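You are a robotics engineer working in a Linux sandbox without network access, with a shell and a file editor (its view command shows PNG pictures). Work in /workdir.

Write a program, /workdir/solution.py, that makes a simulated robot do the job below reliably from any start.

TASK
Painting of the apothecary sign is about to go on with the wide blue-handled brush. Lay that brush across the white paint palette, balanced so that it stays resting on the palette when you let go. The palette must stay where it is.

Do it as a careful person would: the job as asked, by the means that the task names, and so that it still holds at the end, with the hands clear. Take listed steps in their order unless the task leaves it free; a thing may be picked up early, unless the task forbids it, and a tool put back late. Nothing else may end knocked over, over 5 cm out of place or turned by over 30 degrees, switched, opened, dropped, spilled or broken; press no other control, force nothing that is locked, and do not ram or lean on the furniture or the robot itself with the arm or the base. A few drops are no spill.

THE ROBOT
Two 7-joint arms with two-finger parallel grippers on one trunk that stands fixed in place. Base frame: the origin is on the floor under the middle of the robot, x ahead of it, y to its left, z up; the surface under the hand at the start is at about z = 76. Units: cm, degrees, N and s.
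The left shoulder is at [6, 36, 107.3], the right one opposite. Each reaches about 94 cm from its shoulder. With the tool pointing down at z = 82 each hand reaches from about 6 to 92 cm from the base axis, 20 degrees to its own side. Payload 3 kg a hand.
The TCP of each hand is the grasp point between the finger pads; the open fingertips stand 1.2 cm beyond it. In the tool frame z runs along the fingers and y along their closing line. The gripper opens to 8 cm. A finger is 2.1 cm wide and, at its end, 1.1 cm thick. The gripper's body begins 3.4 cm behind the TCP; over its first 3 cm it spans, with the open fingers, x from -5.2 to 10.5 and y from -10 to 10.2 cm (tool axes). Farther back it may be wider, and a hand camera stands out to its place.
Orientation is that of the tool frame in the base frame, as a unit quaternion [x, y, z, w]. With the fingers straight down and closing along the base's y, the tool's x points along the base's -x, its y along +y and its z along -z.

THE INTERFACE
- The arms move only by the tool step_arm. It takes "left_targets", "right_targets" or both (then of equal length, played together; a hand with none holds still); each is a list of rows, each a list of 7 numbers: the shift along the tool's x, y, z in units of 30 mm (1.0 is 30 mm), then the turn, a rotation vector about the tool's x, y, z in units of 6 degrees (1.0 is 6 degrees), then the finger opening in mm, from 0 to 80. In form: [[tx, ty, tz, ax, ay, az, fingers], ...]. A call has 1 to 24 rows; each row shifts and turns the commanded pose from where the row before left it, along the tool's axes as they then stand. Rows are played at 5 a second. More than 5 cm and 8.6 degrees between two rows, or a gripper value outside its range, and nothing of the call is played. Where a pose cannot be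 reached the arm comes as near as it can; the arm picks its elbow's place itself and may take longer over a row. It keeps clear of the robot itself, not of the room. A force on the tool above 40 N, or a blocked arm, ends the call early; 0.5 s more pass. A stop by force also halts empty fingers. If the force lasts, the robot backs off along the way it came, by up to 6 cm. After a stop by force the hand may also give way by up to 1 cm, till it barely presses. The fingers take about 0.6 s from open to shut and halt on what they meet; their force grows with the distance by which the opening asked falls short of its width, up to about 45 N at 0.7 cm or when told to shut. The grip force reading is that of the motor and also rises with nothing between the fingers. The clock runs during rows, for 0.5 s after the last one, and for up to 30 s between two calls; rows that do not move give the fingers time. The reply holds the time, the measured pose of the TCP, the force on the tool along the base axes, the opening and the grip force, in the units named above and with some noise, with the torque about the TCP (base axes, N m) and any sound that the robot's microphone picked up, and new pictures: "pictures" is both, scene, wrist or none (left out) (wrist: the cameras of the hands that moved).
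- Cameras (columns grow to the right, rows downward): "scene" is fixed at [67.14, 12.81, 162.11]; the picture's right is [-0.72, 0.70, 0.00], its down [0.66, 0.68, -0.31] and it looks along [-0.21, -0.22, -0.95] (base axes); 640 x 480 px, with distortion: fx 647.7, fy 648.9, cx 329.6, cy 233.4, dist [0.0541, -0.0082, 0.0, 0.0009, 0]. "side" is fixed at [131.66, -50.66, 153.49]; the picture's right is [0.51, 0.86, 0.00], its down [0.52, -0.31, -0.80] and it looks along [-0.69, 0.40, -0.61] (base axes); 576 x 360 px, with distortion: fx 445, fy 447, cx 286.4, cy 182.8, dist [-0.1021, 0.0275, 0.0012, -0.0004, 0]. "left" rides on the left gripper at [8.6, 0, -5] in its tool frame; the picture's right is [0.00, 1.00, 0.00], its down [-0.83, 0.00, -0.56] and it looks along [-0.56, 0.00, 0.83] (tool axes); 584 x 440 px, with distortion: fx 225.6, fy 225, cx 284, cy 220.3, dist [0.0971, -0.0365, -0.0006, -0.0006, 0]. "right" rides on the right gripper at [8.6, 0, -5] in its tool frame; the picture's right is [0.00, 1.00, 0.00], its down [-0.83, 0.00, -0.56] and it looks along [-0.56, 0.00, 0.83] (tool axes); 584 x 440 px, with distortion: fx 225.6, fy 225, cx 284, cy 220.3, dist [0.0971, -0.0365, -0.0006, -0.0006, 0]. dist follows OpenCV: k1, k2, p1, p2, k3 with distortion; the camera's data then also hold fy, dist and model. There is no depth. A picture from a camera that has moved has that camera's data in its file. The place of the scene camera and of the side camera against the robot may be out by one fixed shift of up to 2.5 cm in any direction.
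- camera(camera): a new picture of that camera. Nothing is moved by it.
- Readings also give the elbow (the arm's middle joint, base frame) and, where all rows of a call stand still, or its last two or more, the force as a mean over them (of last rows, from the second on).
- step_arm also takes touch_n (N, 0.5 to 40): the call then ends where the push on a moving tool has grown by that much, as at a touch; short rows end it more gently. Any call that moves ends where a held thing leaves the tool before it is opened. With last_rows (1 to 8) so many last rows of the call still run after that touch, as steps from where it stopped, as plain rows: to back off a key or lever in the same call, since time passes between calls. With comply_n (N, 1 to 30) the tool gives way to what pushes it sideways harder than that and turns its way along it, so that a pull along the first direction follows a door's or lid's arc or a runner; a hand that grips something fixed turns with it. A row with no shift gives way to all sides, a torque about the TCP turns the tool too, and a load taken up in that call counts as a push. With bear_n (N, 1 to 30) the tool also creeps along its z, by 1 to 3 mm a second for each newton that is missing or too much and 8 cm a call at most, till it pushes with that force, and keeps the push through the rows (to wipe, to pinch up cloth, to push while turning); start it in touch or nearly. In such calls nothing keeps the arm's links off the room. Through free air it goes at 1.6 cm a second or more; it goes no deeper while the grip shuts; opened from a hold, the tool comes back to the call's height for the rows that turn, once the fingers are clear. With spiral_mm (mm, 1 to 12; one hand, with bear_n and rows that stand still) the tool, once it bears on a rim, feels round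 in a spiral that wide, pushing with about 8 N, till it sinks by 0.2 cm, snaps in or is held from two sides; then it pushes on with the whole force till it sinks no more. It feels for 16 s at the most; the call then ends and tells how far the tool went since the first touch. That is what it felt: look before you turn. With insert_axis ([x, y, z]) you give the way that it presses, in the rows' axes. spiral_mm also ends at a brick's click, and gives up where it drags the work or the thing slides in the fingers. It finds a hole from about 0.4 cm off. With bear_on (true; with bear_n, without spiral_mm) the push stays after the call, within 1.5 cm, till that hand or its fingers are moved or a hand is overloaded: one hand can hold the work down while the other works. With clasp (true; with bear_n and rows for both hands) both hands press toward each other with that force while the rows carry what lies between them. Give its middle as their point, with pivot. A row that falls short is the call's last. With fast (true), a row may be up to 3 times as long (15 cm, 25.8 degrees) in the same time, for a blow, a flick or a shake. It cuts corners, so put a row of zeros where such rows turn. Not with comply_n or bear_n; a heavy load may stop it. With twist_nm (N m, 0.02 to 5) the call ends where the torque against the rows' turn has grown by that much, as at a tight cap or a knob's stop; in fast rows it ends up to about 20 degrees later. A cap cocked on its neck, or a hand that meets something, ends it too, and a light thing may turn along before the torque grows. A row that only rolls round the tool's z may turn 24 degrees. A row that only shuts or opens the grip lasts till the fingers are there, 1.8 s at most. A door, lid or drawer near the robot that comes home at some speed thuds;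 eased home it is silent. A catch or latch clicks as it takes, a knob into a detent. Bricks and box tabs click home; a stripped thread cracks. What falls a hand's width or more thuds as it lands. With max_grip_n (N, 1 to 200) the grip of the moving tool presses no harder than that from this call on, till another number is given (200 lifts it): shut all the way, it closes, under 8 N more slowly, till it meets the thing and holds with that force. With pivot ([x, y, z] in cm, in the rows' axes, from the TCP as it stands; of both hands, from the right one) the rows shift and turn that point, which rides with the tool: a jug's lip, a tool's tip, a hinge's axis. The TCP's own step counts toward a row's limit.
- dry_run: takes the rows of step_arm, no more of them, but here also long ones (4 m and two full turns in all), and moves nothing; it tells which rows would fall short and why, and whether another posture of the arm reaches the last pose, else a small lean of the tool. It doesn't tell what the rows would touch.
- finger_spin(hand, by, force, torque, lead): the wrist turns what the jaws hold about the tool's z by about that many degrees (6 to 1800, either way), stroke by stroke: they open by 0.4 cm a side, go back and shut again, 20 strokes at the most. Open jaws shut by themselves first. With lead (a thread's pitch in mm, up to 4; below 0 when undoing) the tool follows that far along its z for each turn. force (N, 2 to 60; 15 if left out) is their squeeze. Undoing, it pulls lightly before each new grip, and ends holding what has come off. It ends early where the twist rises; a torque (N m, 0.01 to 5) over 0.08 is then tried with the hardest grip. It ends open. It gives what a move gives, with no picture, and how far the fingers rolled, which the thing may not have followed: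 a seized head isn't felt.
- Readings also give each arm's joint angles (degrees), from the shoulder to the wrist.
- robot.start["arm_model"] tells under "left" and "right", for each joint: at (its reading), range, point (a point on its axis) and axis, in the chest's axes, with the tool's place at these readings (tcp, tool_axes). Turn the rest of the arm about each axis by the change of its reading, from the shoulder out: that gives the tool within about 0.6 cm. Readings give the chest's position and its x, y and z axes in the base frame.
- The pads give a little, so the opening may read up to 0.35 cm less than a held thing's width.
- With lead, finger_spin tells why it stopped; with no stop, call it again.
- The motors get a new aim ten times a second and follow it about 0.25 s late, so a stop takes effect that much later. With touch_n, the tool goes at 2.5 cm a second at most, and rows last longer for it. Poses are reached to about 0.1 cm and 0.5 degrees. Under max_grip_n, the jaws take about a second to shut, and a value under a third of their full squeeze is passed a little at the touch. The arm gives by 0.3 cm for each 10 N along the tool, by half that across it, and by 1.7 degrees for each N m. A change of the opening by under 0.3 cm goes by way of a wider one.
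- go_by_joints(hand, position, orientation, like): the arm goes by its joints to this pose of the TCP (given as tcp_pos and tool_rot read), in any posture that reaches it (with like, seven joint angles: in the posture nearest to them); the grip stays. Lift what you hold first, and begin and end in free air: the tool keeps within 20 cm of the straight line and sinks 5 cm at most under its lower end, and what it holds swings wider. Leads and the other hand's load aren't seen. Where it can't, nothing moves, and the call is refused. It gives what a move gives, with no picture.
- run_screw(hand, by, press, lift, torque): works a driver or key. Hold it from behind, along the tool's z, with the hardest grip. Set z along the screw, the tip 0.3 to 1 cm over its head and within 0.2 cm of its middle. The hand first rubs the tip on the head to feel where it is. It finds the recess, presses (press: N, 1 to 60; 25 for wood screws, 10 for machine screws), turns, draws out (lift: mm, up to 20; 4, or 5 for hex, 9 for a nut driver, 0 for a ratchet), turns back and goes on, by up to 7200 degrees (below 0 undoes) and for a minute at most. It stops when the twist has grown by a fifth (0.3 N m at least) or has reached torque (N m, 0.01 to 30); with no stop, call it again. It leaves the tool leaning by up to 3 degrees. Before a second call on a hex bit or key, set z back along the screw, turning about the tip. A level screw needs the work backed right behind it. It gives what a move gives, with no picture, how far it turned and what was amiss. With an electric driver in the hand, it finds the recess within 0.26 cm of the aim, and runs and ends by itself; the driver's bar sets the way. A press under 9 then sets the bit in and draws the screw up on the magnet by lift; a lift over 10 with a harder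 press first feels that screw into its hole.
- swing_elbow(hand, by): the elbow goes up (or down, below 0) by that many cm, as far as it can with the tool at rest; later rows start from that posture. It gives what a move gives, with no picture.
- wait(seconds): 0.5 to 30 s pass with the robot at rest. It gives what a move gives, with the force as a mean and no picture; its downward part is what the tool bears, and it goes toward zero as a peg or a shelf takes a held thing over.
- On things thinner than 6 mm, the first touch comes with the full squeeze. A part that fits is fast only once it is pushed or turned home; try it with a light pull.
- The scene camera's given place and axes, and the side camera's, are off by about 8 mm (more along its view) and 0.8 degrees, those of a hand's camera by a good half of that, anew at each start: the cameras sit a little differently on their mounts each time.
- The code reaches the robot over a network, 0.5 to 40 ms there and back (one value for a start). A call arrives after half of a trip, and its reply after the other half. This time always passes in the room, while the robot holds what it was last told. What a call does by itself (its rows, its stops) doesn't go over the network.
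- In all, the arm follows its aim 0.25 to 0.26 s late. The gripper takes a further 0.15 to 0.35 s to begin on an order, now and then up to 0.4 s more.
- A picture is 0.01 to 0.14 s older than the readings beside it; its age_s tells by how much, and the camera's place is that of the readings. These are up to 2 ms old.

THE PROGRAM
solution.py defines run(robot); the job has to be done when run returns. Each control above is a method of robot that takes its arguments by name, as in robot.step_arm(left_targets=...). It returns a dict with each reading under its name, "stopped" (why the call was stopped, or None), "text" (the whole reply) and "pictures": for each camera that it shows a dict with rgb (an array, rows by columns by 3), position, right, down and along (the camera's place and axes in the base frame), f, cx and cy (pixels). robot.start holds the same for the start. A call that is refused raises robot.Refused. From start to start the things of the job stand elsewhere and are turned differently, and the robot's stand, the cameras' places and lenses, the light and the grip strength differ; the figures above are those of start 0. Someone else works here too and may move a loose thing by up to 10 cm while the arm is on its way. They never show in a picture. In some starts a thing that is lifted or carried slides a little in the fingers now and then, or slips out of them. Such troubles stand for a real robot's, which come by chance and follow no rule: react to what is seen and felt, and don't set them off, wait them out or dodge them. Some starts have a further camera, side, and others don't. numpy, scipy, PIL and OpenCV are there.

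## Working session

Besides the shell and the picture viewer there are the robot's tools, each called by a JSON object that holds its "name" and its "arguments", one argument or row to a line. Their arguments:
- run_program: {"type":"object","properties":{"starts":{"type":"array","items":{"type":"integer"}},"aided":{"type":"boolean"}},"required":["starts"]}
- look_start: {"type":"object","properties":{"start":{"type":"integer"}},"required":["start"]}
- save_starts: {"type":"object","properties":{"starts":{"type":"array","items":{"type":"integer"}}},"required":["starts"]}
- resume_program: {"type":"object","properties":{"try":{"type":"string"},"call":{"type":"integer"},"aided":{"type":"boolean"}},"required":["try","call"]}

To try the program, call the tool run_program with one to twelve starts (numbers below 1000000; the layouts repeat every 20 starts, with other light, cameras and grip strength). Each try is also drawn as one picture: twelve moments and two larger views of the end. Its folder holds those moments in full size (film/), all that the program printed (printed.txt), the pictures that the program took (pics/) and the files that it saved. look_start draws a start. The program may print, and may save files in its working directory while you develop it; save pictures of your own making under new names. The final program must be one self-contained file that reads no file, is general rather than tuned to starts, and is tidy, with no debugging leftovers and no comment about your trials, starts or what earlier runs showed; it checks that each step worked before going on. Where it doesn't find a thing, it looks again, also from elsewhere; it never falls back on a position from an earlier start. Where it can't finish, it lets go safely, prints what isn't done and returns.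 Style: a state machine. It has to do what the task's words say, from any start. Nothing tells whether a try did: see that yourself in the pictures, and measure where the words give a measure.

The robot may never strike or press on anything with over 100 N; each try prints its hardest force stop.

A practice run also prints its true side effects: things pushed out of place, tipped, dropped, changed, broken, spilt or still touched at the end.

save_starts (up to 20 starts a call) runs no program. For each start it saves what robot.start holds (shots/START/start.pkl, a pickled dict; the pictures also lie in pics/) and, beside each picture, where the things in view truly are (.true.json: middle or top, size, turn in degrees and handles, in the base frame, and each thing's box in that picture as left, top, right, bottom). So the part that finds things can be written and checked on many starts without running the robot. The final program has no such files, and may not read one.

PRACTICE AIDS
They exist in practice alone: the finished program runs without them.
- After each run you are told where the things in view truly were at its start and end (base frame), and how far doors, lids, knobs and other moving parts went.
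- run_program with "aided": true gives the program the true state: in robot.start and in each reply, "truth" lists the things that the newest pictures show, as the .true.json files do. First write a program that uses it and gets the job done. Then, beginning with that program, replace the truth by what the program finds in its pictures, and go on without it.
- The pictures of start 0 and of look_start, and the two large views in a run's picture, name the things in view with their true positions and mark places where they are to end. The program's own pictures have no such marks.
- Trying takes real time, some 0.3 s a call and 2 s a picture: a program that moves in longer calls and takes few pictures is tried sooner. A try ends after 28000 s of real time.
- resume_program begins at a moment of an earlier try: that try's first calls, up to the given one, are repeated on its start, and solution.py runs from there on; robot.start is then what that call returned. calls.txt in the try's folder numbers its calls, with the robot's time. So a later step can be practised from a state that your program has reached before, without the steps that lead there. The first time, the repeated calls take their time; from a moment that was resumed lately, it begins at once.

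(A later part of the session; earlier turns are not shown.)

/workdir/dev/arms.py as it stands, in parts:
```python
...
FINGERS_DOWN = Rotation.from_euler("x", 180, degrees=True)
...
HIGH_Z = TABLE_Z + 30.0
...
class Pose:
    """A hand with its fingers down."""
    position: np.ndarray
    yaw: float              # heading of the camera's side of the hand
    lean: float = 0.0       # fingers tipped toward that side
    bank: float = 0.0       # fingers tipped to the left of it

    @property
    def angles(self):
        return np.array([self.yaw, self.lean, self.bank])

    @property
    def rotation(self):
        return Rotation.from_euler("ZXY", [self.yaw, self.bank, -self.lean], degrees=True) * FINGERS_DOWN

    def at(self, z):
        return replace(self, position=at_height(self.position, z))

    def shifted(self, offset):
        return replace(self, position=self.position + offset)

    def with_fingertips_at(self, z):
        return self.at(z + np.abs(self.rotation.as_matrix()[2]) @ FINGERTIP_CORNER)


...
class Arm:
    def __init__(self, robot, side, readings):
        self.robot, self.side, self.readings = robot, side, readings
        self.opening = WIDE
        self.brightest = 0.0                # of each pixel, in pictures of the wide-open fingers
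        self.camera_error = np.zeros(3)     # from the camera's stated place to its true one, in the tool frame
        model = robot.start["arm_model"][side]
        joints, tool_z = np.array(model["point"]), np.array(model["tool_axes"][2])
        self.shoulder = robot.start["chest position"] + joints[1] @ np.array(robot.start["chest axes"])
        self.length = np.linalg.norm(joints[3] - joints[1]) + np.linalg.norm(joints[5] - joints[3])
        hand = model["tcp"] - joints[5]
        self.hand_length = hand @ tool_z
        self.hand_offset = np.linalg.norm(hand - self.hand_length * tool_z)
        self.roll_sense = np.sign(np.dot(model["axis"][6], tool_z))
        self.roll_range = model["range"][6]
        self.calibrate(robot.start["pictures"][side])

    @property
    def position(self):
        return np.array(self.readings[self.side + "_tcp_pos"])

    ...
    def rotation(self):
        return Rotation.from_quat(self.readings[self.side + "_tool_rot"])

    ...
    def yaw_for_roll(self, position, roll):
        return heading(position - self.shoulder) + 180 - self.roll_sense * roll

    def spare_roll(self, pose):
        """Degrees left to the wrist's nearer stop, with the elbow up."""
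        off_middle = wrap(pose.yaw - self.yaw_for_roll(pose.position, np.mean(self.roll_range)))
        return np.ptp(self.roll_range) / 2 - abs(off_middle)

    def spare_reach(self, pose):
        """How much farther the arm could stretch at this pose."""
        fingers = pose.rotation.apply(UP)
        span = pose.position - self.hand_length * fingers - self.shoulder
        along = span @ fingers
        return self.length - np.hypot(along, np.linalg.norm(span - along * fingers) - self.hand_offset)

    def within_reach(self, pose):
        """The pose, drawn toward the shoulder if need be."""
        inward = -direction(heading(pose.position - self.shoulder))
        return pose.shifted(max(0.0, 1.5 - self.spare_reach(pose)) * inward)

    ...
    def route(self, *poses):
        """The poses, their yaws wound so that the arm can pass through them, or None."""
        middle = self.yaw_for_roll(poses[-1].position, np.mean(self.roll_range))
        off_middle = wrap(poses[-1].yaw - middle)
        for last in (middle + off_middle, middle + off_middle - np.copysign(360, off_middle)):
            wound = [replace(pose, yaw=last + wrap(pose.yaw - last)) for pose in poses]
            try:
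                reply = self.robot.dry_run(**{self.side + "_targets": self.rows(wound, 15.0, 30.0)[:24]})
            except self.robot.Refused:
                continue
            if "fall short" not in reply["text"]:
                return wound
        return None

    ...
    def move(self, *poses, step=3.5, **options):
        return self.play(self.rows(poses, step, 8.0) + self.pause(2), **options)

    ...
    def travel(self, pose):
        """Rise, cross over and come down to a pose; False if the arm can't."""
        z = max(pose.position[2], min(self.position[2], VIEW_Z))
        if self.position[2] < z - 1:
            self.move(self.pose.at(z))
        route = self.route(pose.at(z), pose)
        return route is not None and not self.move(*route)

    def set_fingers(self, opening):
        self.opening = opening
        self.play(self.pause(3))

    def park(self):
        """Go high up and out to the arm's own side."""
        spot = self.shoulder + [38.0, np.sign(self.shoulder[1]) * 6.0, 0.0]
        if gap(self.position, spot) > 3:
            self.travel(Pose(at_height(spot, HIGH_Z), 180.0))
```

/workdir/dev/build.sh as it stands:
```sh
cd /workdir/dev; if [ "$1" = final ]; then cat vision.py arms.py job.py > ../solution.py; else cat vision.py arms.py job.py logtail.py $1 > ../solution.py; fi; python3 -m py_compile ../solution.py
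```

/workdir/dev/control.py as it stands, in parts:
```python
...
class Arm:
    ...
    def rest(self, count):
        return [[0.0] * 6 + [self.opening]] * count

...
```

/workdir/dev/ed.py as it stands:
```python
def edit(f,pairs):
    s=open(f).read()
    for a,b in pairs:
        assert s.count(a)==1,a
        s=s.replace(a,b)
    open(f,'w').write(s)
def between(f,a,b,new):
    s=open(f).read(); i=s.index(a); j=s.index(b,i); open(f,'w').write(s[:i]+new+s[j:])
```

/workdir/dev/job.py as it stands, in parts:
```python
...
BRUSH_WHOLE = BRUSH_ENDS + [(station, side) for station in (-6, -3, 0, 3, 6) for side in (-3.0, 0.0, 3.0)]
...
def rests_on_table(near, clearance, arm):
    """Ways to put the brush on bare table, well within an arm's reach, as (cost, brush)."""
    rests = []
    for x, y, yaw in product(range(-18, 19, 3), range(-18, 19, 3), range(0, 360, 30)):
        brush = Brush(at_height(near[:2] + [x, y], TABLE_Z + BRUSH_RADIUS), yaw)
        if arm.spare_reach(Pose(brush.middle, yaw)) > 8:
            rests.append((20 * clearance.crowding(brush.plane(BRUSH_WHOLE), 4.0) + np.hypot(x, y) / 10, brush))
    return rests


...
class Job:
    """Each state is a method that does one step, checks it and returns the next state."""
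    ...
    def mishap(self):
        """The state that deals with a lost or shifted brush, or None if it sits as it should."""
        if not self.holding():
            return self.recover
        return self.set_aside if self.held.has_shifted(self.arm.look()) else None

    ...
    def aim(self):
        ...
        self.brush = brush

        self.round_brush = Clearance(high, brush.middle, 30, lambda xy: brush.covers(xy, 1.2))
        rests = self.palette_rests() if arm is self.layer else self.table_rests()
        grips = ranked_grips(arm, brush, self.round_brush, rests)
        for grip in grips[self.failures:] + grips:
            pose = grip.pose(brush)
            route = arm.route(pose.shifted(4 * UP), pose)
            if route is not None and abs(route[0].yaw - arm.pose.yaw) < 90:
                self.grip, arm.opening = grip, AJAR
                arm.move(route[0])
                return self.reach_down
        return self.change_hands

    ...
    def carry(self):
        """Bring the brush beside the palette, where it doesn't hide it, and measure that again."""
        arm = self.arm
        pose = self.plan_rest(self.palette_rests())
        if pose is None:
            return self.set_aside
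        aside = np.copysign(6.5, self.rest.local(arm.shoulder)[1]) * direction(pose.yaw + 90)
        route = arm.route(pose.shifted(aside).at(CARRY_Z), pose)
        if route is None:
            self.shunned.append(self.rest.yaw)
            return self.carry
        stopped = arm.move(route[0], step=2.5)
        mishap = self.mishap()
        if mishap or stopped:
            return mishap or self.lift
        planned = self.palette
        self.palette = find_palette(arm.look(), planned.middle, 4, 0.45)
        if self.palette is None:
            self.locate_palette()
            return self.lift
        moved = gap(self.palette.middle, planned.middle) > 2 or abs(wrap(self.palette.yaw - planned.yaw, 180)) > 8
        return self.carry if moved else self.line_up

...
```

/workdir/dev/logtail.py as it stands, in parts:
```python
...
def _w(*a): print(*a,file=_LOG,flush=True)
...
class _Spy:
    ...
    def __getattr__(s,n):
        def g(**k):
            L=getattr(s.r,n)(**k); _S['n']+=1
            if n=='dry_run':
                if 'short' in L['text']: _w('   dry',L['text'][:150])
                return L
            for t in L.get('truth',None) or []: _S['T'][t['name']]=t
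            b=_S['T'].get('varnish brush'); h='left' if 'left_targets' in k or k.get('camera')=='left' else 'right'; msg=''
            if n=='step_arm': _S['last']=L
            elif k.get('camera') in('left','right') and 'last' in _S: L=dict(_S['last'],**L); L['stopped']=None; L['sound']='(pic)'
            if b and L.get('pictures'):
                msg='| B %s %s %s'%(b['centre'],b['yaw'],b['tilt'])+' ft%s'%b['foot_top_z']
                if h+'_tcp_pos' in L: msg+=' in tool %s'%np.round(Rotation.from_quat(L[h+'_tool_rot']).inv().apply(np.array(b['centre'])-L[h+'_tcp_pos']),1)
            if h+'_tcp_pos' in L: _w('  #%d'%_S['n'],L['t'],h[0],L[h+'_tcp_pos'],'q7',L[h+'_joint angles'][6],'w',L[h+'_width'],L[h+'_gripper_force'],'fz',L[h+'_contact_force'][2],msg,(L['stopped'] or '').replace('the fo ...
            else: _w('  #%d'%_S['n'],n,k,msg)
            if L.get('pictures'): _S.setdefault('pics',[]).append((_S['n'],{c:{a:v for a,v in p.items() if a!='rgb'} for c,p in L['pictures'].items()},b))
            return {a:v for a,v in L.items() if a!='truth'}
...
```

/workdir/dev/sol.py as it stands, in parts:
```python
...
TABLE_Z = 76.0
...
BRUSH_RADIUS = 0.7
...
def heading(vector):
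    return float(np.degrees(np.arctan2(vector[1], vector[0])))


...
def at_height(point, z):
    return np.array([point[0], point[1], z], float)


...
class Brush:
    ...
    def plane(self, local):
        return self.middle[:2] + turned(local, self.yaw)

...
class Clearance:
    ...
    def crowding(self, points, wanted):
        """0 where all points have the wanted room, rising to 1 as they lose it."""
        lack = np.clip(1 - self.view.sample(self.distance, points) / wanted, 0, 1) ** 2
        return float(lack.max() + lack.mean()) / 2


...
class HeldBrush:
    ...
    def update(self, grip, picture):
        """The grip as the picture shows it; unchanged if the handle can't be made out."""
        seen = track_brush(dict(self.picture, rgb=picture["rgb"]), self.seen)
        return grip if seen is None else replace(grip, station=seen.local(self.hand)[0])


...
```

```bash
cd /workdir; cat > solution.py <<'E'
import numpy as np
def run(robot):
    r=robot.wait(seconds=0.5)
    print(r['right_joint angles'],r['right_elbow'],r['right_tcp_pos'])
    for by in (5,10,10):
        try:
            r=robot.swing_elbow(hand='right',by=by)
            print(by,r['right_joint angles'],r['right_elbow'],r['right_tcp_pos'],r['t'], r['text'][:150])
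        except robot.Refused as e: print('ref',e)
    rows=[[0,0,-1,0,0,0,0]]*7
    r=robot.step_arm(right_targets=rows,pictures='none')
    print(r['right_joint angles'],r['right_elbow'],r['right_tcp_pos'],r['t'])
    r=robot.go_by_joints(hand='right',position=[60,-10,106],orientation=[0,1,0,0],like=[25,10,0,120,0,50,25])
    print(r['right_joint angles'],r['right_elbow'],r['right_tcp_pos'],r['t'],r['right_width'],r['text'][:200])
E
```

```text
(no output)
```

{"name": "resume_program", "arguments": {
  "try": "023_start32",
  "call": 75,
  "aided": true
}}

```text
start 32: the program ran to its end; ended at 115 s after 6 calls; force stops 0; side effects: brush wide was dropped, not set down; picture: runs/024_start32/film.png
truly, at the start (base frame, cm): varnish brush middle [55.8, 3.7, 76.7], turned 80.0 degrees; paint palette middle [79.3, -3.8, 76.6], turned -90.0 degrees; tube cap middle [54.8, 24.2, 78.4], turned 93.0 degrees; lamp black paint tube middle [63.1, 24.6, 77.3], turned 93.0 degrees; tube cap middle [55.3, 34.5, 78.4], turned 87.0 degrees; antique gold paint tube middle [63.6, 34.0, 77.3], turned 87.0 degrees; tube cap middle [54.3, 41.3, 78.4], turned 92.0 degrees; copper paint tube middle [62.6, 41.7, 77.3], turned 92.0 degrees; terry rag middle [65.7, -7.0, 76.9]; apothecary sign middle [73.6, -31.1, 76.6], turned -90.0 degrees; tube cap middle [54.8, 50.0, 78.4], turned 90.0 degrees; felt sheet middle [76.0, -31.7, 76.1]; olive green paint tube middle [63.1, 50.0, 77.3], turned 90.0 degrees; flat paint brush middle [58.8, -49.6, 76.7], turned 63.0 degrees; tube cap middle [62.7, -52.5, 78.4], turned 92.0 degrees; felt scrap middle [84.0, 8.6, 77.2]
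truly, at the end (base frame, cm): varnish brush middle [48.9, -12.6, 76.7], turned 88.0 degrees; paint palette middle [79.3, -3.8, 76.6], turned -90.0 degrees; tube cap middle [54.3, 41.3, 78.4], turned 92.0 degrees; terry rag middle [65.7, -7.0, 76.9]; tube cap middle [54.8, 50.0, 78.4], turned 90.0 degrees; tube cap middle [55.3, 34.5, 78.4], turned 87.0 degrees; copper paint tube middle [62.6, 41.7, 77.3], turned 92.0 degrees; olive green paint tube middle [63.1, 50.0, 77.3], turned 90.0 degrees; tube cap middle [54.8, 24.2, 78.4], turned 93.0 degrees; antique gold paint tube middle [63.6, 34.0, 77.3], turned 87.0 degrees; lamp black paint tube middle [63.1, 24.6, 77.3], turned 93.0 degrees; apothecary sign middle [73.6, -31.1, 76.6], turned -90.0 degrees; felt sheet middle [76.0, -31.7, 76.1]; felt scrap middle [84.0, 8.6, 77.2]; dragonfly middle [90.8, 0.0, 76.2], turned -90.0 degrees; lattice medallion middle [92.1, -15.4, 76.2], turned -90.0 degrees
[148.2, -58.2, -108.6, 119.9, -68.3, 60.2, -193.2] [33.97, -44.49, 121.71] [51.47, -3.5, 84.49]
5 [155.3, -44.9, -118.6, 121.3, -55.3, 49.0, -199.0] [31.71, -39.95, 126.78] [51.47, -3.48, 84.51] 105.1 t: 105.1
left_tcp_pos: [44.22, 42.1, 106.04]
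left_tool_rot: [0.003, 1.0, -0.003, 0.0]
left_contact_force: [0.3, 0.6, 1.0]
left_torque: [-0.02, 0.03, 0
10 [163.2, -36.5, -127.9, 122.6, -44.4, 42.2, -205.1] [29.87, -36.42, 129.49] [51.48, -3.49, 84.52] 106.1 t: 106.1
left_tcp_pos: [44.23, 42.09, 106.04]
left_tool_rot: [0.003, 1.0, -0.003, 0.0]
left_contact_force: [-0.4, 0.4, -0.3]
left_torque: [0.0, -0.01,
10 [163.2, -36.5, -127.8, 122.6, -44.4, 42.3, -205.1] [29.87, -36.42, 129.49] [51.47, -3.49, 84.5] 106.9 t: 106.9
left_tcp_pos: [44.23, 42.09, 106.04]
left_tool_rot: [0.003, 1.0, -0.003, 0.0]
left_contact_force: [-0.4, -0.4, 0.5]
left_torque: [0.03, -0.02
[136.2, -40.9, -87.0, 115.0, -43.1, 73.3, -204.9] [26.37, -44.1, 131.45] [51.32, -3.57, 105.44] 109.2
[29.5, 9.4, -4.1, 108.1, 1.0, 62.5, 25.0] [17.84, -29.96, 137.17] [60.04, -9.96, 106.05] 115.3 0.01 t: 115.3
left_tcp_pos: [44.23, 42.09, 106.04]
left_tool_rot: [0.003, 1.0, -0.003, 0.0]
left_contact_force: [-1.0, -0.5, 0.1]
left_torque: [-0.02, 0.01, 0.03]
left_width: 8.01
left_gripper_force: 0.0
l
```

```bash
cd /workdir/dev; cp arms.py arms_v5.py; cp job.py job_v5.py; python3 - <<'E'
from ed import edit
edit('arms.py',[
('''        self.roll_range = model["range"][6]
''','''        self.roll_range = model["range"][6]
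        self.easy_posture = model["at"]
'''),
('''    @property
    def pose(self):
        """The measured pose, its yaw counted on as the wrist is wound."""
        yaw, bank, pitch = (self.rotation * FINGERS_DOWN.inv()).as_euler("ZXY", degrees=True)
        wound = self.yaw_for_roll(self.position, self.readings[self.side + "_joint angles"][6])
''','''    @property
    def joints(self):
        return self.readings[self.side + "_joint angles"]

    @property
    def twisted(self):
        """Whether the upper arm is turned so far that the shoulder may run into its stop."""
        return abs(self.joints[2]) > 45

    @property
    def pose(self):
        """The measured pose, its yaw counted on as the wrist is wound."""
        yaw, bank, pitch = (self.rotation * FINGERS_DOWN.inv()).as_euler("ZXY", degrees=True)
        wound = self.yaw_for_roll(self.position, self.joints[6])
'''),
('''        route = self.route(pose.at(z), pose)
        return route is not None and not self.move(*route)
''','''        route = self.route(pose.at(z), pose)
        if route is None:
            return self.untwist() and self.travel(pose)
        return not self.move(*route)

    def untwist(self):
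        """High above the table, bring a twisted arm back to its easy posture; tells whether that was done."""
        if not self.twisted:
            return False
        self.move(self.pose.at(HIGH_Z), step=2.0)
        goal = self.within_reach(Pose(at_height(self.position, HIGH_Z), heading(self.position - self.shoulder) + 180))
        if self.position[2] > HIGH_Z - 3:
            self.readings.update(self.robot.go_by_joints(hand=self.side, position=goal.position.tolist(),
                                                         orientation=goal.rotation.as_quat().tolist(),
                                                         like=list(self.easy_posture)))
        return not self.twisted
'''),
])
edit('job.py',[
('''    """Ways to put the brush on bare table, well within an arm's reach, as (cost, brush)."""''',
 '''    """Ways to put the brush on bare table, where an arm can take it with ease, as (cost, brush)."""'''),
('''        if arm.spare_reach(Pose(brush.middle, yaw)) > 8:
''','''        pose = Pose(brush.middle, yaw)
        if arm.spare_reach(pose) > 8 and arm.spare_roll(pose) > 20:
'''),
('''        if route is None:
            self.shunned.append(self.rest.yaw)
            return self.carry
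''','''        if route is None:
            if not arm.untwist():
                self.shunned.append(self.rest.yaw)
            return self.mishap() or self.carry
'''),
])
edit('logtail.py',[("'q7',L[h+'_joint angles'][6]","'q',[int(L[h+'_joint angles'][i]) for i in (0,1,2,6)]")])
E
cat > hook_flip.py <<'E'

_orig_aim=Job.aim
def aim(self):
    if not _S.get('did'):
        _S['did']=1; _w('HOOK relay'); return self.change_hands
    return _orig_aim(self)
Job.aim=aim
def rests_on_table(near, clearance, arm):
    rests = []
    for x, y, yaw in product(range(-18, 19, 3), range(-18, 19, 3), range(0, 360, 30)):
        brush = Brush(at_height(near[:2] + [x, y], TABLE_Z + BRUSH_RADIUS), yaw)
        if arm.spare_reach(Pose(brush.middle, yaw)) > 8:
            rests.append((20 * clearance.crowding(brush.plane(BRUSH_WHOLE), 4.0) + np.hypot(x, y) / 10, brush))
    return rests
E
sh build.sh hook_flip.py; cat ls.py; grep -n "q7" *.py | head
```

```text
import sys,re,glob,numpy as np
from lib import load
for d in sorted(glob.glob('/workdir/runs/%s_*'%sys.argv[1]),key=lambda d:int(d.split('start')[1])):
    s=int(d.split('start')[1]); L=open(d+'/log.txt').read()
    st=[m for m in re.findall(r'STATE (\w+)',L) if m not in('survey','locate_palette','study_palette')][1:]
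    held=re.findall(r' w (1\.\d+|0\.[5-9]\d*) (\S+) .*?B \[.*?\] \S+ (\d+) ft\[(\S+), (\S+)\] in tool \[(.*?)\]',L)
    g=re.findall(r'STATE grasp Grip\((.*?)\)',L)
    B=re.findall(r'B \[(.*?)\] (\S+) (\d+) ft',L)
    P=np.array(load(s%20)[1]['paint palette']['centre'])
    print(s,' '.join(x[:4] for x in st),g)
    print('    rolls',re.findall(r' roll (\S+)',L),end='')
    if B:
        e=np.array(eval(B[-1][0]))-P
        print('    end',np.round(e,1),B[-1][1],'tilt',B[-1][2],'| held',' ; '.join('%s t%s %s'%(h[0],h[2],' '.join(h[5].split())) for h in held),'F',held[0][1] if held else '')
    for m in re.findall(r'.*(?:row \d+ \(\w+ hand\): (?!TOUCH)|thud|click).*',L): print('    !',m[-150:])
heldstat.py:13:        m=re.match(r'  #(\d+) \S+ [lr] (\[.*?\]) q7 \S+ w (\S+) .*\| B',l)
```

{"name": "run_program", "arguments": {
  "starts": [32,12],
  "aided": true
}}

```text
start 32: the program ran to its end; ended at 141 s after 100 calls; force stops 0; side effects: none; picture: runs/025_start32/film.png
truly, at the start (base frame, cm): varnish brush middle [55.8, 3.7, 76.7], turned 80.0 degrees; paint palette middle [79.3, -3.8, 76.6], turned -90.0 degrees; tube cap middle [54.8, 24.2, 78.4], turned 93.0 degrees; lamp black paint tube middle [63.1, 24.6, 77.3], turned 93.0 degrees; tube cap middle [55.3, 34.5, 78.4], turned 87.0 degrees; antique gold paint tube middle [63.6, 34.0, 77.3], turned 87.0 degrees; tube cap middle [54.3, 41.3, 78.4], turned 92.0 degrees; copper paint tube middle [62.6, 41.7, 77.3], turned 92.0 degrees; terry rag middle [65.7, -7.0, 76.9]; apothecary sign middle [73.6, -31.1, 76.6], turned -90.0 degrees; tube cap middle [54.8, 50.0, 78.4], turned 90.0 degrees; felt sheet middle [76.0, -31.7, 76.1]; olive green paint tube middle [63.1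, 50.0, 77.3], turned 90.0 degrees; flat paint brush middle [58.8, -49.6, 76.7], turned 63.0 degrees; tube cap middle [62.7, -52.5, 78.4], turned 92.0 degrees; felt scrap middle [84.0, 8.6, 77.2]
truly, at the end (base frame, cm): varnish brush middle [79.5, -3.7, 77.9], turned -36.0 degrees; paint palette middle [79.3, -3.8, 76.6], turned -90.0 degrees; tube cap middle [54.3, 41.3, 78.4], turned 92.0 degrees; tube cap middle [54.8, 50.0, 78.4], turned 90.0 degrees; tube cap middle [55.3, 34.5, 78.4], turned 87.0 degrees; copper paint tube middle [62.6, 41.7, 77.3], turned 92.0 degrees; flat paint brush middle [58.8, -49.6, 76.7], turned 63.0 degrees; tube cap middle [54.8, 24.2, 78.4], turned 93.0 degrees; olive green paint tube middle [63.1, 50.0, 77.3], turned 90.0 degrees; tube cap middle [62.7, -52.5, 78.4], turned 92.0 degrees; antique gold paint tube middle [63.6, 34.0, 77.3], turned 87.0 degrees; lamp black paint tube middle [63.1, 24.6, 77.3], turned 93.0 degrees; pearl grey paint tube middle [71.0, -52.3, 77.3], turned 92.0 degrees; apothecary sign middle [73.6, -31.1, 76.6], turned -90.0 degrees
The brush rests across the palette.

start 12: the program ran to its end; ended at 122 s after 81 calls; force stops 0; side effects: none; picture: runs/025_start12/film.png
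truly, at the start (base frame, cm): varnish brush middle [55.8, 3.7, 76.7], turned 80.0 degrees; paint palette middle [79.3, -3.8, 76.6], turned -90.0 degrees; tube cap middle [55.3, 34.5, 78.4], turned 87.0 degrees; tube cap middle [54.8, 24.2, 78.4], turned 93.0 degrees; antique gold paint tube middle [63.6, 34.0, 77.3], turned 87.0 degrees; lamp black paint tube middle [63.1, 24.6, 77.3], turned 93.0 degrees; tube cap middle [54.3, 41.3, 78.4], turned 92.0 degrees; copper paint tube middle [62.6, 41.7, 77.3], turned 92.0 degrees; tube cap middle [54.8, 50.0, 78.4], turned 90.0 degrees; olive green paint tube middle [63.1, 50.0, 77.3], turned 90.0 degrees; terry rag middle [65.7, -7.0, 76.9]; detail brush middle [83.0, 41.0, 76.3], turned -86.0 degrees; apothecary sign middle [73.6, -31.1, 76.6], turned -90.0 degrees; felt scrap middle [84.0, 8.6, 77.2]; felt sheet middle [76.0, -31.7, 76.1]; flat paint brush middle [58.8, -49.6, 76.7], turned 63.0 degrees
truly, at the end (base frame, cm): varnish brush middle [79.5, -4.2, 77.9], turned -40.0 degrees; paint palette middle [79.3, -3.8, 76.6], turned -90.0 degrees; tube cap middle [54.3, 41.3, 78.4], turned 92.0 degrees; tube cap middle [54.8, 50.0, 78.4], turned 90.0 degrees; tube cap middle [55.3, 34.5, 78.4], turned 87.0 degrees; copper paint tube middle [62.6, 41.7, 77.3], turned 92.0 degrees; flat paint brush middle [58.8, -49.6, 76.7], turned 63.0 degrees; tube cap middle [54.8, 24.2, 78.4], turned 93.0 degrees; olive green paint tube middle [63.1, 50.0, 77.3], turned 90.0 degrees; antique gold paint tube middle [63.6, 34.0, 77.3], turned 87.0 degrees; tube cap middle [62.7, -52.5, 78.4], turned 92.0 degrees; lamp black paint tube middle [63.1, 24.6, 77.3], turned 93.0 degrees; pearl grey paint tube middle [71.0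, -52.3, 77.3], turned 92.0 degrees; apothecary sign middle [73.6, -31.1, 76.6], turned -90.0 degrees
The brush rests across the palette.
```

```bash
cd /workdir; for s in 32 12; do echo == $s; grep -v '^       ' runs/025_start$s/log.txt | cut -c1-150 | sed -n '/change_hands Grip/,$p' | grep -v '(pic)'; done
```

```text
== 32
STATE change_hands Grip(-2.00 l0) Brush(43.8 3.6 76.7 y90 p0.0)
  #39 54.3 l [43.82, 1.2, 105.97] q [34, -5, 8, -48] w 7.98 0.1 fz 0.0   
  #41 57.8 l [43.93, 42.1, 106.14] q [1, -28, -10, -4] w 7.98 0.1 fz 0.5   
STATE aim Grip(-2.00 l0) Brush(43.8 3.6 76.7 y90 p0.0)
  #43 63.1 r [37.51, -7.62, 99.07] q [52, -14, -10, -145] w 7.99 0.1 fz 0.9   
  #44 67.7 r [35.03, 6.9, 96.03] q [153, -39, -93, -180] w 7.99 0.1 fz 0.3   
  #46 69.6 r [43.63, 5.34, 85.39] q [160, -54, -109, -182] w 7.99 0.1 fz 0.2   
  #47 69.6 r [43.63, 5.34, 85.39] q [160, -54, -109, -182] w 7.99 0.1 fz 0.2 | B [44.1, 3.5, 76.7] 90.0 0 ft[76.0, 77.4] in tool [-1.9  0.5  8.7]  (pi
   dry right hand would fall short: row 12, 13, 14 (row 12: joint 1, 7 at its end (1 is at the shoulder); short by 0.5 cm and 25.0 degrees; another po
  #50 71.5 r [44.19, 0.38, 81.4] q [155, -55, -112, -182] w 2.59 0.0 fz -0.1   
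STATE reach_down Grip(-3.00 l0) Brush(43.8 3.6 76.7 y90 p0.0)
  #51 74.8 r [44.12, 0.48, 78.05] q [156, -61, -115, -180] w 2.59 0.0 fz 0.0   
  #52 77.5 r [44.09, 0.54, 77.42] q [157, -61, -116, -179] w 2.59 0.1 fz -0.3   
STATE grasp Grip(-3.00 l0) Brush(43.8 3.6 76.7 y90 p0.0)
  #54 79.0 r [44.09, 0.54, 77.43] q [157, -61, -116, -179] w 1.24 33.9 fz 0.8   
STATE lift Grip(-2.96 l0) Brush(43.8 3.6 76.7 y90 p0.0)
  #56 80.9 r [44.12, 0.43, 83.66] q [152, -57, -107, -182] w 0.03 26.7 fz 0.8  row 7 (right hand): the held thing left the tool 
STATE recover Grip(-2.96 l0) Brush(43.8 3.6 76.7 y90 p0.0)
  #57 82.4 r [44.11, 0.46, 83.68] q [152, -57, -107, -182] w 2.59 0.0 fz -1.0   
  #58 83.5 r [44.12, 0.42, 84.43] q [151, -57, -106, -182] w 2.59 0.1 fz 0.3   
  #59 85.2 r [43.9, 0.42, 96.02] q [142, -51, -90, -187] w 7.99 0.1 fz -0.3   
  #60 85.2 r [43.9, 0.42, 96.02] q [142, -51, -90, -187] w 7.99 0.1 fz -0.3 | B [43.5, 3.3, 76.7] 86.0 0 ft[76.0, 77.4] in tool [ 2.8 -0.5 19.3]  (pic
STATE aim Grip(-2.96 l0) Brush(43.8 3.6 76.7 y90 p0.0)
  #62 87.3 r [34.69, 7.01, 96.14] q [153, -48, -90, -172] w 7.99 0.1 fz 0.0   
  #63 87.3 r [34.69, 7.01, 96.14] q [153, -48, -90, -172] w 7.99 0.1 fz 0.0 | B [43.5, 3.3, 76.7] 86.0 0 ft[76.0, 77.4] in tool [-3.   9.1 19.4]  (pic
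  #64 89.3 r [43.43, 5.26, 85.4] q [160, -55, -108, -177] w 7.99 0.1 fz -0.4   
  #65 89.3 r [43.43, 5.26, 85.4] q [160, -55, -108, -177] w 7.99 0.1 fz -0.4 | B [43.5, 3.3, 76.7] 86.0 0 ft[76.0, 77.4] in tool [-1.9  0.2  8.7]  (pi
  #67 91.3 r [43.09, 0.22, 81.32] q [154, -55, -112, -176] w 2.64 0.1 fz 0.0   
STATE reach_down Grip(-3.00 l0) Brush(43.8 3.6 76.7 y90 p0.0)
  #68 94.6 r [43.17, 0.25, 78.03] q [157, -58, -116, -175] w 2.64 0.0 fz -0.2   
  #69 97.1 r [43.19, 0.24, 77.41] q [157, -59, -117, -175] w 2.64 0.1 fz -0.3   
  #71 98.3 r [43.33, 0.2, 77.42] q [157, -59, -117, -175] w 2.64 0.1 fz -0.4   
STATE grasp Grip(-3.00 l0) Brush(43.8 3.6 76.7 y90 p0.0)
  #72 99.8 r [43.34, 0.2, 77.42] q [157, -59, -117, -175] w 1.25 33.3 fz 0.1   
STATE lift Grip(-3.02 l0) Brush(43.8 3.6 76.7 y90 p0.0)
  #74 101.9 r [43.24, 0.24, 84.45] q [151, -53, -107, -178] w 1.25 34.0 fz -0.5   
  #75 101.9 r [43.24, 0.24, 84.45] q [151, -53, -107, -178] w 1.25 34.0 fz -0.5 | B [43.4, 3.3, 83.7] 86.0 0 ft[83.0, 84.4] in tool [ 3.1 -0.1  0.8]  
STATE carry Grip(-3.02 l0) Brush(43.8 3.6 76.7 y90 p0.0)
   dry right hand would fall short: row 6 (row 6: joint 1 at its end (1 is at the shoulder); short by 5.6 cm and 0.0 degrees; another posture of the a
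   dry right hand would fall short: row 12, 13, 14, 15, 16, 17, 18 (row 12: joint 1, 7 at its end (1 is at the shoulder); short by 0.8 cm and 14.0 deg
  #78 105.3 r [43.4, 0.21, 106.09] q [137, -46, -78, -188] w 1.25 34.1 fz 0.2   
  #79 110.4 r [43.38, 0.18, 106.03] q [30, -4, 13, 0] w 1.25 33.5 fz -0.3   
  #80 105.3 r [43.4, 0.21, 106.09] q [137, -46, -78, -188] w 1.25 34.1 fz 0.2 | B [41.2, -2.0, 105.3] -136.0 0 ft[104.6, 106.0] in tool [-2.4 -2.   0.
STATE carry Grip(-3.02 l0) Brush(79.4 -4.2 77.9 y-39 p0.0)
  #82 114.5 r [72.93, -7.45, 84.38] q [9, 49, 18, -109] w 1.24 33.9 fz 0.4   
STATE line_up Grip(-3.02 l0) Brush(79.4 -4.2 77.9 y-39 p0.0)
  #85 117.3 r [76.9, -2.05, 84.5] q [16, 63, 17, -112] w 1.24 34.1 fz 0.5   
  #86 120.2 r [76.91, -1.96, 79.69] q [16, 68, 17, -112] w 1.24 34.0 fz -0.5   
  #87 120.2 r [76.91, -1.96, 79.69] q [16, 68, 17, -112] w 1.24 34.0 fz -0.5 | B [79.4, -3.8, 78.9] -36.0 14 ft[77.8, 80.0] in tool [3.1 0.  0.8]  (pi
STATE lower Grip(-3.02 l0) Brush(79.3 -3.9 77.9 y-36 p0.0)
  #88 123.5 r [76.93, -2.02, 78.76] q [16, 69, 17, -112] w 1.24 33.6 fz 0.8  row 14 (right hand): TOUCH 
  #89 124.8 r [76.93, -2.03, 78.76] q [16, 69, 17, -112] w 2.63 0.1 fz 0.7   
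  #90 126.5 r [76.95, -2.04, 84.42] q [16, 63, 17, -112] w 2.63 0.1 fz 0.6   
STATE check Grip(-3.02 l0) Brush(79.3 -3.9 77.9 y-36 p0.0)
  #91 128.2 r [76.67, -1.96, 95.93] q [16, 55, 18, -112] w 7.98 0.1 fz -0.4   
  #93 130.2 r [76.96, -13.24, 96.13] q [4, 43, 19, -119] w 7.98 0.1 fz 0.4   
  #94 130.2 r [76.96, -13.24, 96.13] q [4, 43, 19, -119] w 7.98 0.1 fz 0.4 | B [79.5, -3.7, 77.9] -36.0 0 ft[77.2, 78.6] in tool [-3.6 -9.2 18.2]  (pi
  #95 132.9 r [76.14, -1.48, 87.47] q [27, 50, 4, -88] w 7.98 0.0 fz 0.1   
STATE finish Grip(-3.02 l0) Brush(79.3 -3.9 77.9 y-36 p0.0)
  #97 135.2 r [75.96, -1.44, 105.96] q [26, 38, 7, -99] w 7.98 0.1 fz 0.6   
  #99 140.5 r [43.93, -41.89, 105.97] q [0, -28, -8, -4] w 7.98 0.1 fz 0.3   
  #100 141.2 r [43.94, -41.88, 105.98] q [0, -28, -8, -4] w 7.98 0.1 fz 0.1   
== 12
STATE change_hands Grip(-2.01 l0) Brush(43.8 3.7 76.7 y90 p0.0)
  #38 54.9 l [43.67, 1.55, 106.14] q [36, -5, 5, -48] w 7.96 0.1 fz -0.5   
  #40 58.4 l [44.17, 41.95, 106.13] q [3, -28, -11, -3] w 7.96 0.1 fz 0.3   
STATE aim Grip(-2.01 l0) Brush(43.8 3.7 76.7 y90 p0.0)
  #42 63.7 r [37.52, -7.11, 98.83] q [53, -14, -10, -145] w 8.01 0.0 fz -0.4   
  #43 68.3 r [34.91, 7.32, 96.09] q [154, -38, -93, -181] w 8.01 0.1 fz 0.7   
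  #44 68.3 r [34.91, 7.32, 96.09] q [154, -38, -93, -181] w 8.01 0.1 fz 0.7 | B [43.8, 3.7, 76.7] 90.0 0 ft[76.0, 77.4] in tool [-3.4  9.  19.4]  (pic
  #45 70.4 r [43.99, 5.65, 85.54] q [162, -53, -110, -182] w 8.01 0.1 fz 0.3   
  #46 70.4 r [43.99, 5.65, 85.54] q [162, -53, -110, -182] w 8.01 0.1 fz 0.3 | B [43.8, 3.7, 76.7] 90.0 0 ft[76.0, 77.4] in tool [-2.  -0.2  8.8]  (pi
   dry right hand would fall short: row 12, 13, 14 (row 12: joint 1, 7 at its end (1 is at the shoulder); short by 0.5 cm and 27.0 degrees; another po
  #49 72.6 r [43.75, 0.41, 81.41] q [156, -53, -113, -181] w 2.54 0.0 fz -0.1   
STATE reach_down Grip(-3.00 l0) Brush(43.8 3.7 76.7 y90 p0.0)
  #50 75.9 r [43.84, 0.54, 77.85] q [157, -59, -116, -179] w 2.54 0.1 fz -1.4   
  #51 78.0 r [43.83, 0.53, 77.49] q [158, -60, -116, -179] w 2.54 0.1 fz 1.4   
  #52 78.0 r [43.83, 0.53, 77.49] q [158, -60, -116, -179] w 2.54 0.1 fz 1.4 | B [43.8, 3.7, 76.7] 90.0 0 ft[76.0, 77.4] in tool [ 3.2 -0.1  0.8]  (pi
STATE grasp Grip(-3.00 l0) Brush(43.8 3.7 76.7 y90 p0.0)
  #53 79.6 r [43.83, 0.53, 77.49] q [158, -60, -116, -179] w 1.27 25.2 fz 0.5   
STATE lift Grip(-3.17 l0) Brush(43.8 3.7 76.7 y90 p0.0)
  #55 81.8 r [43.89, 0.49, 84.46] q [152, -55, -107, -182] w 1.27 25.3 fz 0.6   
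  #56 81.8 r [43.89, 0.49, 84.46] q [152, -55, -107, -182] w 1.27 25.3 fz 0.6 | B [43.9, 3.7, 83.7] 89.0 0 ft[83.0, 84.4] in tool [ 3.2 -0.   0.8]  (p
STATE carry Grip(-3.17 l0) Brush(43.8 3.7 76.7 y90 p0.0)
   dry right hand would fall short: row 6 (row 6: joint 1 at its end (1 is at the shoulder); short by 5.5 cm and 0.0 degrees; another posture of the a
   dry right hand would fall short: row 12, 13, 14, 15, 16, 17, 18 (row 12: joint 1, 7 at its end (1 is at the shoulder); short by 0.8 cm and 14.0 deg
  #59 85.1 r [43.92, 0.51, 106.15] q [138, -47, -79, -191] w 1.27 24.8 fz 0.3   
  #60 90.3 r [43.96, 0.47, 105.97] q [47, -2, -3, 0] w 1.27 24.7 fz 0.3   
  #61 85.1 r [43.92, 0.51, 106.15] q [138, -47, -79, -191] w 1.27 24.8 fz 0.3 | B [41.7, -1.7, 105.2] -136.0 0 ft[104.5, 105.9] in tool [-2.2 -2.2  1.
STATE carry Grip(-3.17 l0) Brush(79.2 -3.8 77.9 y-40 p0.0)
  #63 94.5 r [72.65, -6.84, 84.63] q [22, 47, 1, -115] w 1.27 25.1 fz 0.3   
  #64 94.5 r [72.65, -6.84, 84.63] q [22, 47, 1, -115] w 1.27 25.1 fz 0.3 | B [75.1, -8.9, 83.8] -40.0 0 ft[83.1, 84.5] in tool [ 3.2 -0.   0.8]  (pic
  #65 94.5 r [72.65, -6.84, 84.63] q [22, 47, 1, -115] w 1.27 25.1 fz 0.3 | B [75.1, -8.9, 83.8] -40.0 0 ft[83.1, 84.6] in tool [ 3.2 -0.   0.8]  (pic
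STATE line_up Grip(-3.17 l0) Brush(79.2 -3.8 77.9 y-40 p0.0)
  #66 97.3 r [76.85, -2.02, 84.63] q [24, 61, 1, -113] w 1.27 25.2 fz -0.9   
  #67 100.2 r [76.99, -2.12, 79.85] q [24, 67, 1, -113] w 1.27 25.2 fz -0.6   
STATE lower Grip(-3.17 l0) Brush(79.4 -4.1 77.9 y-40 p0.0)
  #69 104.1 r [77.1, -2.13, 78.67] q [24, 69, 1, -113] w 1.27 25.2 fz 0.0  row 16 (right hand): TOUCH 
  #70 105.6 r [77.1, -2.13, 78.67] q [24, 69, 1, -113] w 2.56 0.1 fz -0.6   
  #71 107.3 r [77.07, -2.14, 84.58] q [24, 62, 2, -113] w 2.56 0.0 fz 0.8   
STATE check Grip(-3.17 l0) Brush(79.4 -4.1 77.9 y-40 p0.0)
  #72 109.1 r [77.25, -2.15, 96.06] q [24, 56, 3, -113] w 8.0 0.1 fz -0.5   
  #74 111.0 r [75.91, -13.29, 95.92] q [15, 40, 3, -120] w 8.0 0.0 fz -0.3   
  #75 111.0 r [75.91, -13.29, 95.92] q [15, 40, 3, -120] w 8.0 0.0 fz -0.3 | B [79.5, -4.2, 77.9] -40.0 0 ft[77.2, 78.6] in tool [-3.1 -9.3 18. ]  (pi
  #76 113.7 r [76.34, -1.46, 87.56] q [39, 52, -12, -91] w 8.0 0.1 fz -0.9   
  #77 113.7 r [76.34, -1.46, 87.56] q [39, 52, -12, -91] w 8.0 0.1 fz -0.9 | B [79.5, -4.2, 77.9] -40.0 0 ft[77.2, 78.6] in tool [-1.2  0.1 10.5]  (pi
STATE finish Grip(-3.17 l0) Brush(79.4 -4.1 77.9 y-40 p0.0)
  #78 116.0 r [76.44, -1.4, 105.86] q [38, 41, -10, -100] w 8.0 0.1 fz 0.0   
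  #80 121.4 r [43.93, -41.83, 105.96] q [19, -31, -26, 4] w 8.0 0.0 fz 0.5   
  #81 122.1 r [43.94, -41.83, 105.96] q [19, -31, -26, 4] w 8.0 0.1 fz 0.2   
```

```bash
cd /workdir; grep -v '^       ' runs/023_start21/log.txt | cut -c1-200 | sed -n '/HOOK/,/reach_down/p'; sh dev/build.sh final; awk 'length>120' solution.py; python3 -m pyflakes solution.py; python3 -m pycodestyle --max-line-length=120 solution.py | head; python3 - <<'E'
import ast,re
src=open('/workdir/solution.py').read()
t=ast.parse(src)
names=set()
for n in ast.walk(t):
    if isinstance(n,(ast.FunctionDef,ast.ClassDef)): names.add(n.name)
    if isinstance(n,ast.Name) and isinstance(n.ctx,ast.Store): names.add(n.id)
    if isinstance(n,ast.Attribute) and isinstance(n.ctx,ast.Store): names.add(n.attr)
    if isinstance(n,ast.arg): names.add(n.arg)
    if isinstance(n,ast.alias): names.add(n.asname or n.name)
for n in sorted(names):
    if len(re.findall(r'\b%s\b'%re.escape(n),src))<2: print('once',n)
E
```

```text
HOOK relay
STATE change_hands None None
  #9 14.3 r [79.75, -10.22, 105.83] q7 1.7 w 8.01 0.1 fz 0.7   
  #11 18.4 r [44.22, -41.95, 106.3] q7 -4.7 w 8.01 0.0 fz 0.0   
STATE aim None None
  #13 23.8 l [46.22, 7.67, 99.16] q7 -153.4 w 7.99 0.0 fz 0.2   
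  #14 27.1 l [47.18, -6.55, 96.16] q7 -208.5 w 7.99 0.1 fz 0.6   
  #15 27.1 l [47.18, -6.55, 96.16] q7 -208.5 w 7.99 0.1 fz 0.6 | B [56.0, -3.5, 76.7] -88.0 0 ft[76.0, 77.4] in tool [-2.7 -8.9 19.5]  (pic)
  #16 29.0 l [55.96, -5.64, 85.34] q7 -207.5 w 7.99 0.0 fz 0.0   
  #17 29.0 l [55.96, -5.64, 85.34] q7 -207.5 w 7.99 0.0 fz 0.0 | B [56.0, -3.5, 76.7] -88.0 0 ft[76.0, 77.4] in tool [-2.1 -0.2  8.6]  (pic)
STATE change_hands None None
  #26 32.2 l [55.91, -5.6, 106.14] q7 -209.3 w 7.99 0.1 fz -0.3   
  #28 37.6 l [47.4, 28.08, 106.0] q7 -93.1 w 7.99 0.0 fz 0.2   
  #29 40.7 l [43.94, 42.09, 105.99] q7 -40.8 w 7.99 0.0 fz -0.2   
STATE aim None None
  #31 44.3 r [47.31, -7.3, 96.1] q7 -57.2 w 8.01 0.0 fz 0.1   
  #32 44.3 r [47.31, -7.3, 96.1] q7 -57.2 w 8.01 0.0 fz 0.1 | B [56.0, -3.5, 76.7] -88.0 0 ft[76.0, 77.4] in tool [-3.4 -8.7 19.5]  (pic)
  #33 46.2 r [56.06, -5.62, 85.47] q7 -60.5 w 8.01 0.0 fz -0.9   
  #34 46.2 r [56.06, -5.62, 85.47] q7 -60.5 w 8.01 0.0 fz -0.9 | B [56.0, -3.5, 76.7] -88.0 0 ft[76.0, 77.4] in tool [-2.1 -0.1  8.8]  (pic)
  #36 49.1 r [55.98, -0.6, 81.49] q7 -46.7 w 2.57 0.1 fz -0.2   
STATE reach_down Grip(-3.00 l12) None
python3.13: No module named pyflakes
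python3.13: No module named pycodestyle
```

```bash
cd /workdir/dev; python3 - <<'E'
from ed import edit
edit('arms.py',[
('''        for last in (middle + off_middle, middle + off_middle - np.copysign(360, off_middle)):
''','''        windings = (middle + off_middle, middle + off_middle - np.copysign(360, off_middle))
        for last in sorted(windings, key=lambda yaw: abs(yaw - self.pose.yaw) > 15):
'''),
])
edit('job.py',[
('''            if route is not None and abs(route[0].yaw - arm.pose.yaw) < 90:
''','''            if route is not None:
'''),
])
E
sh build.sh hook_relay.py
```

```text
(no output)
```

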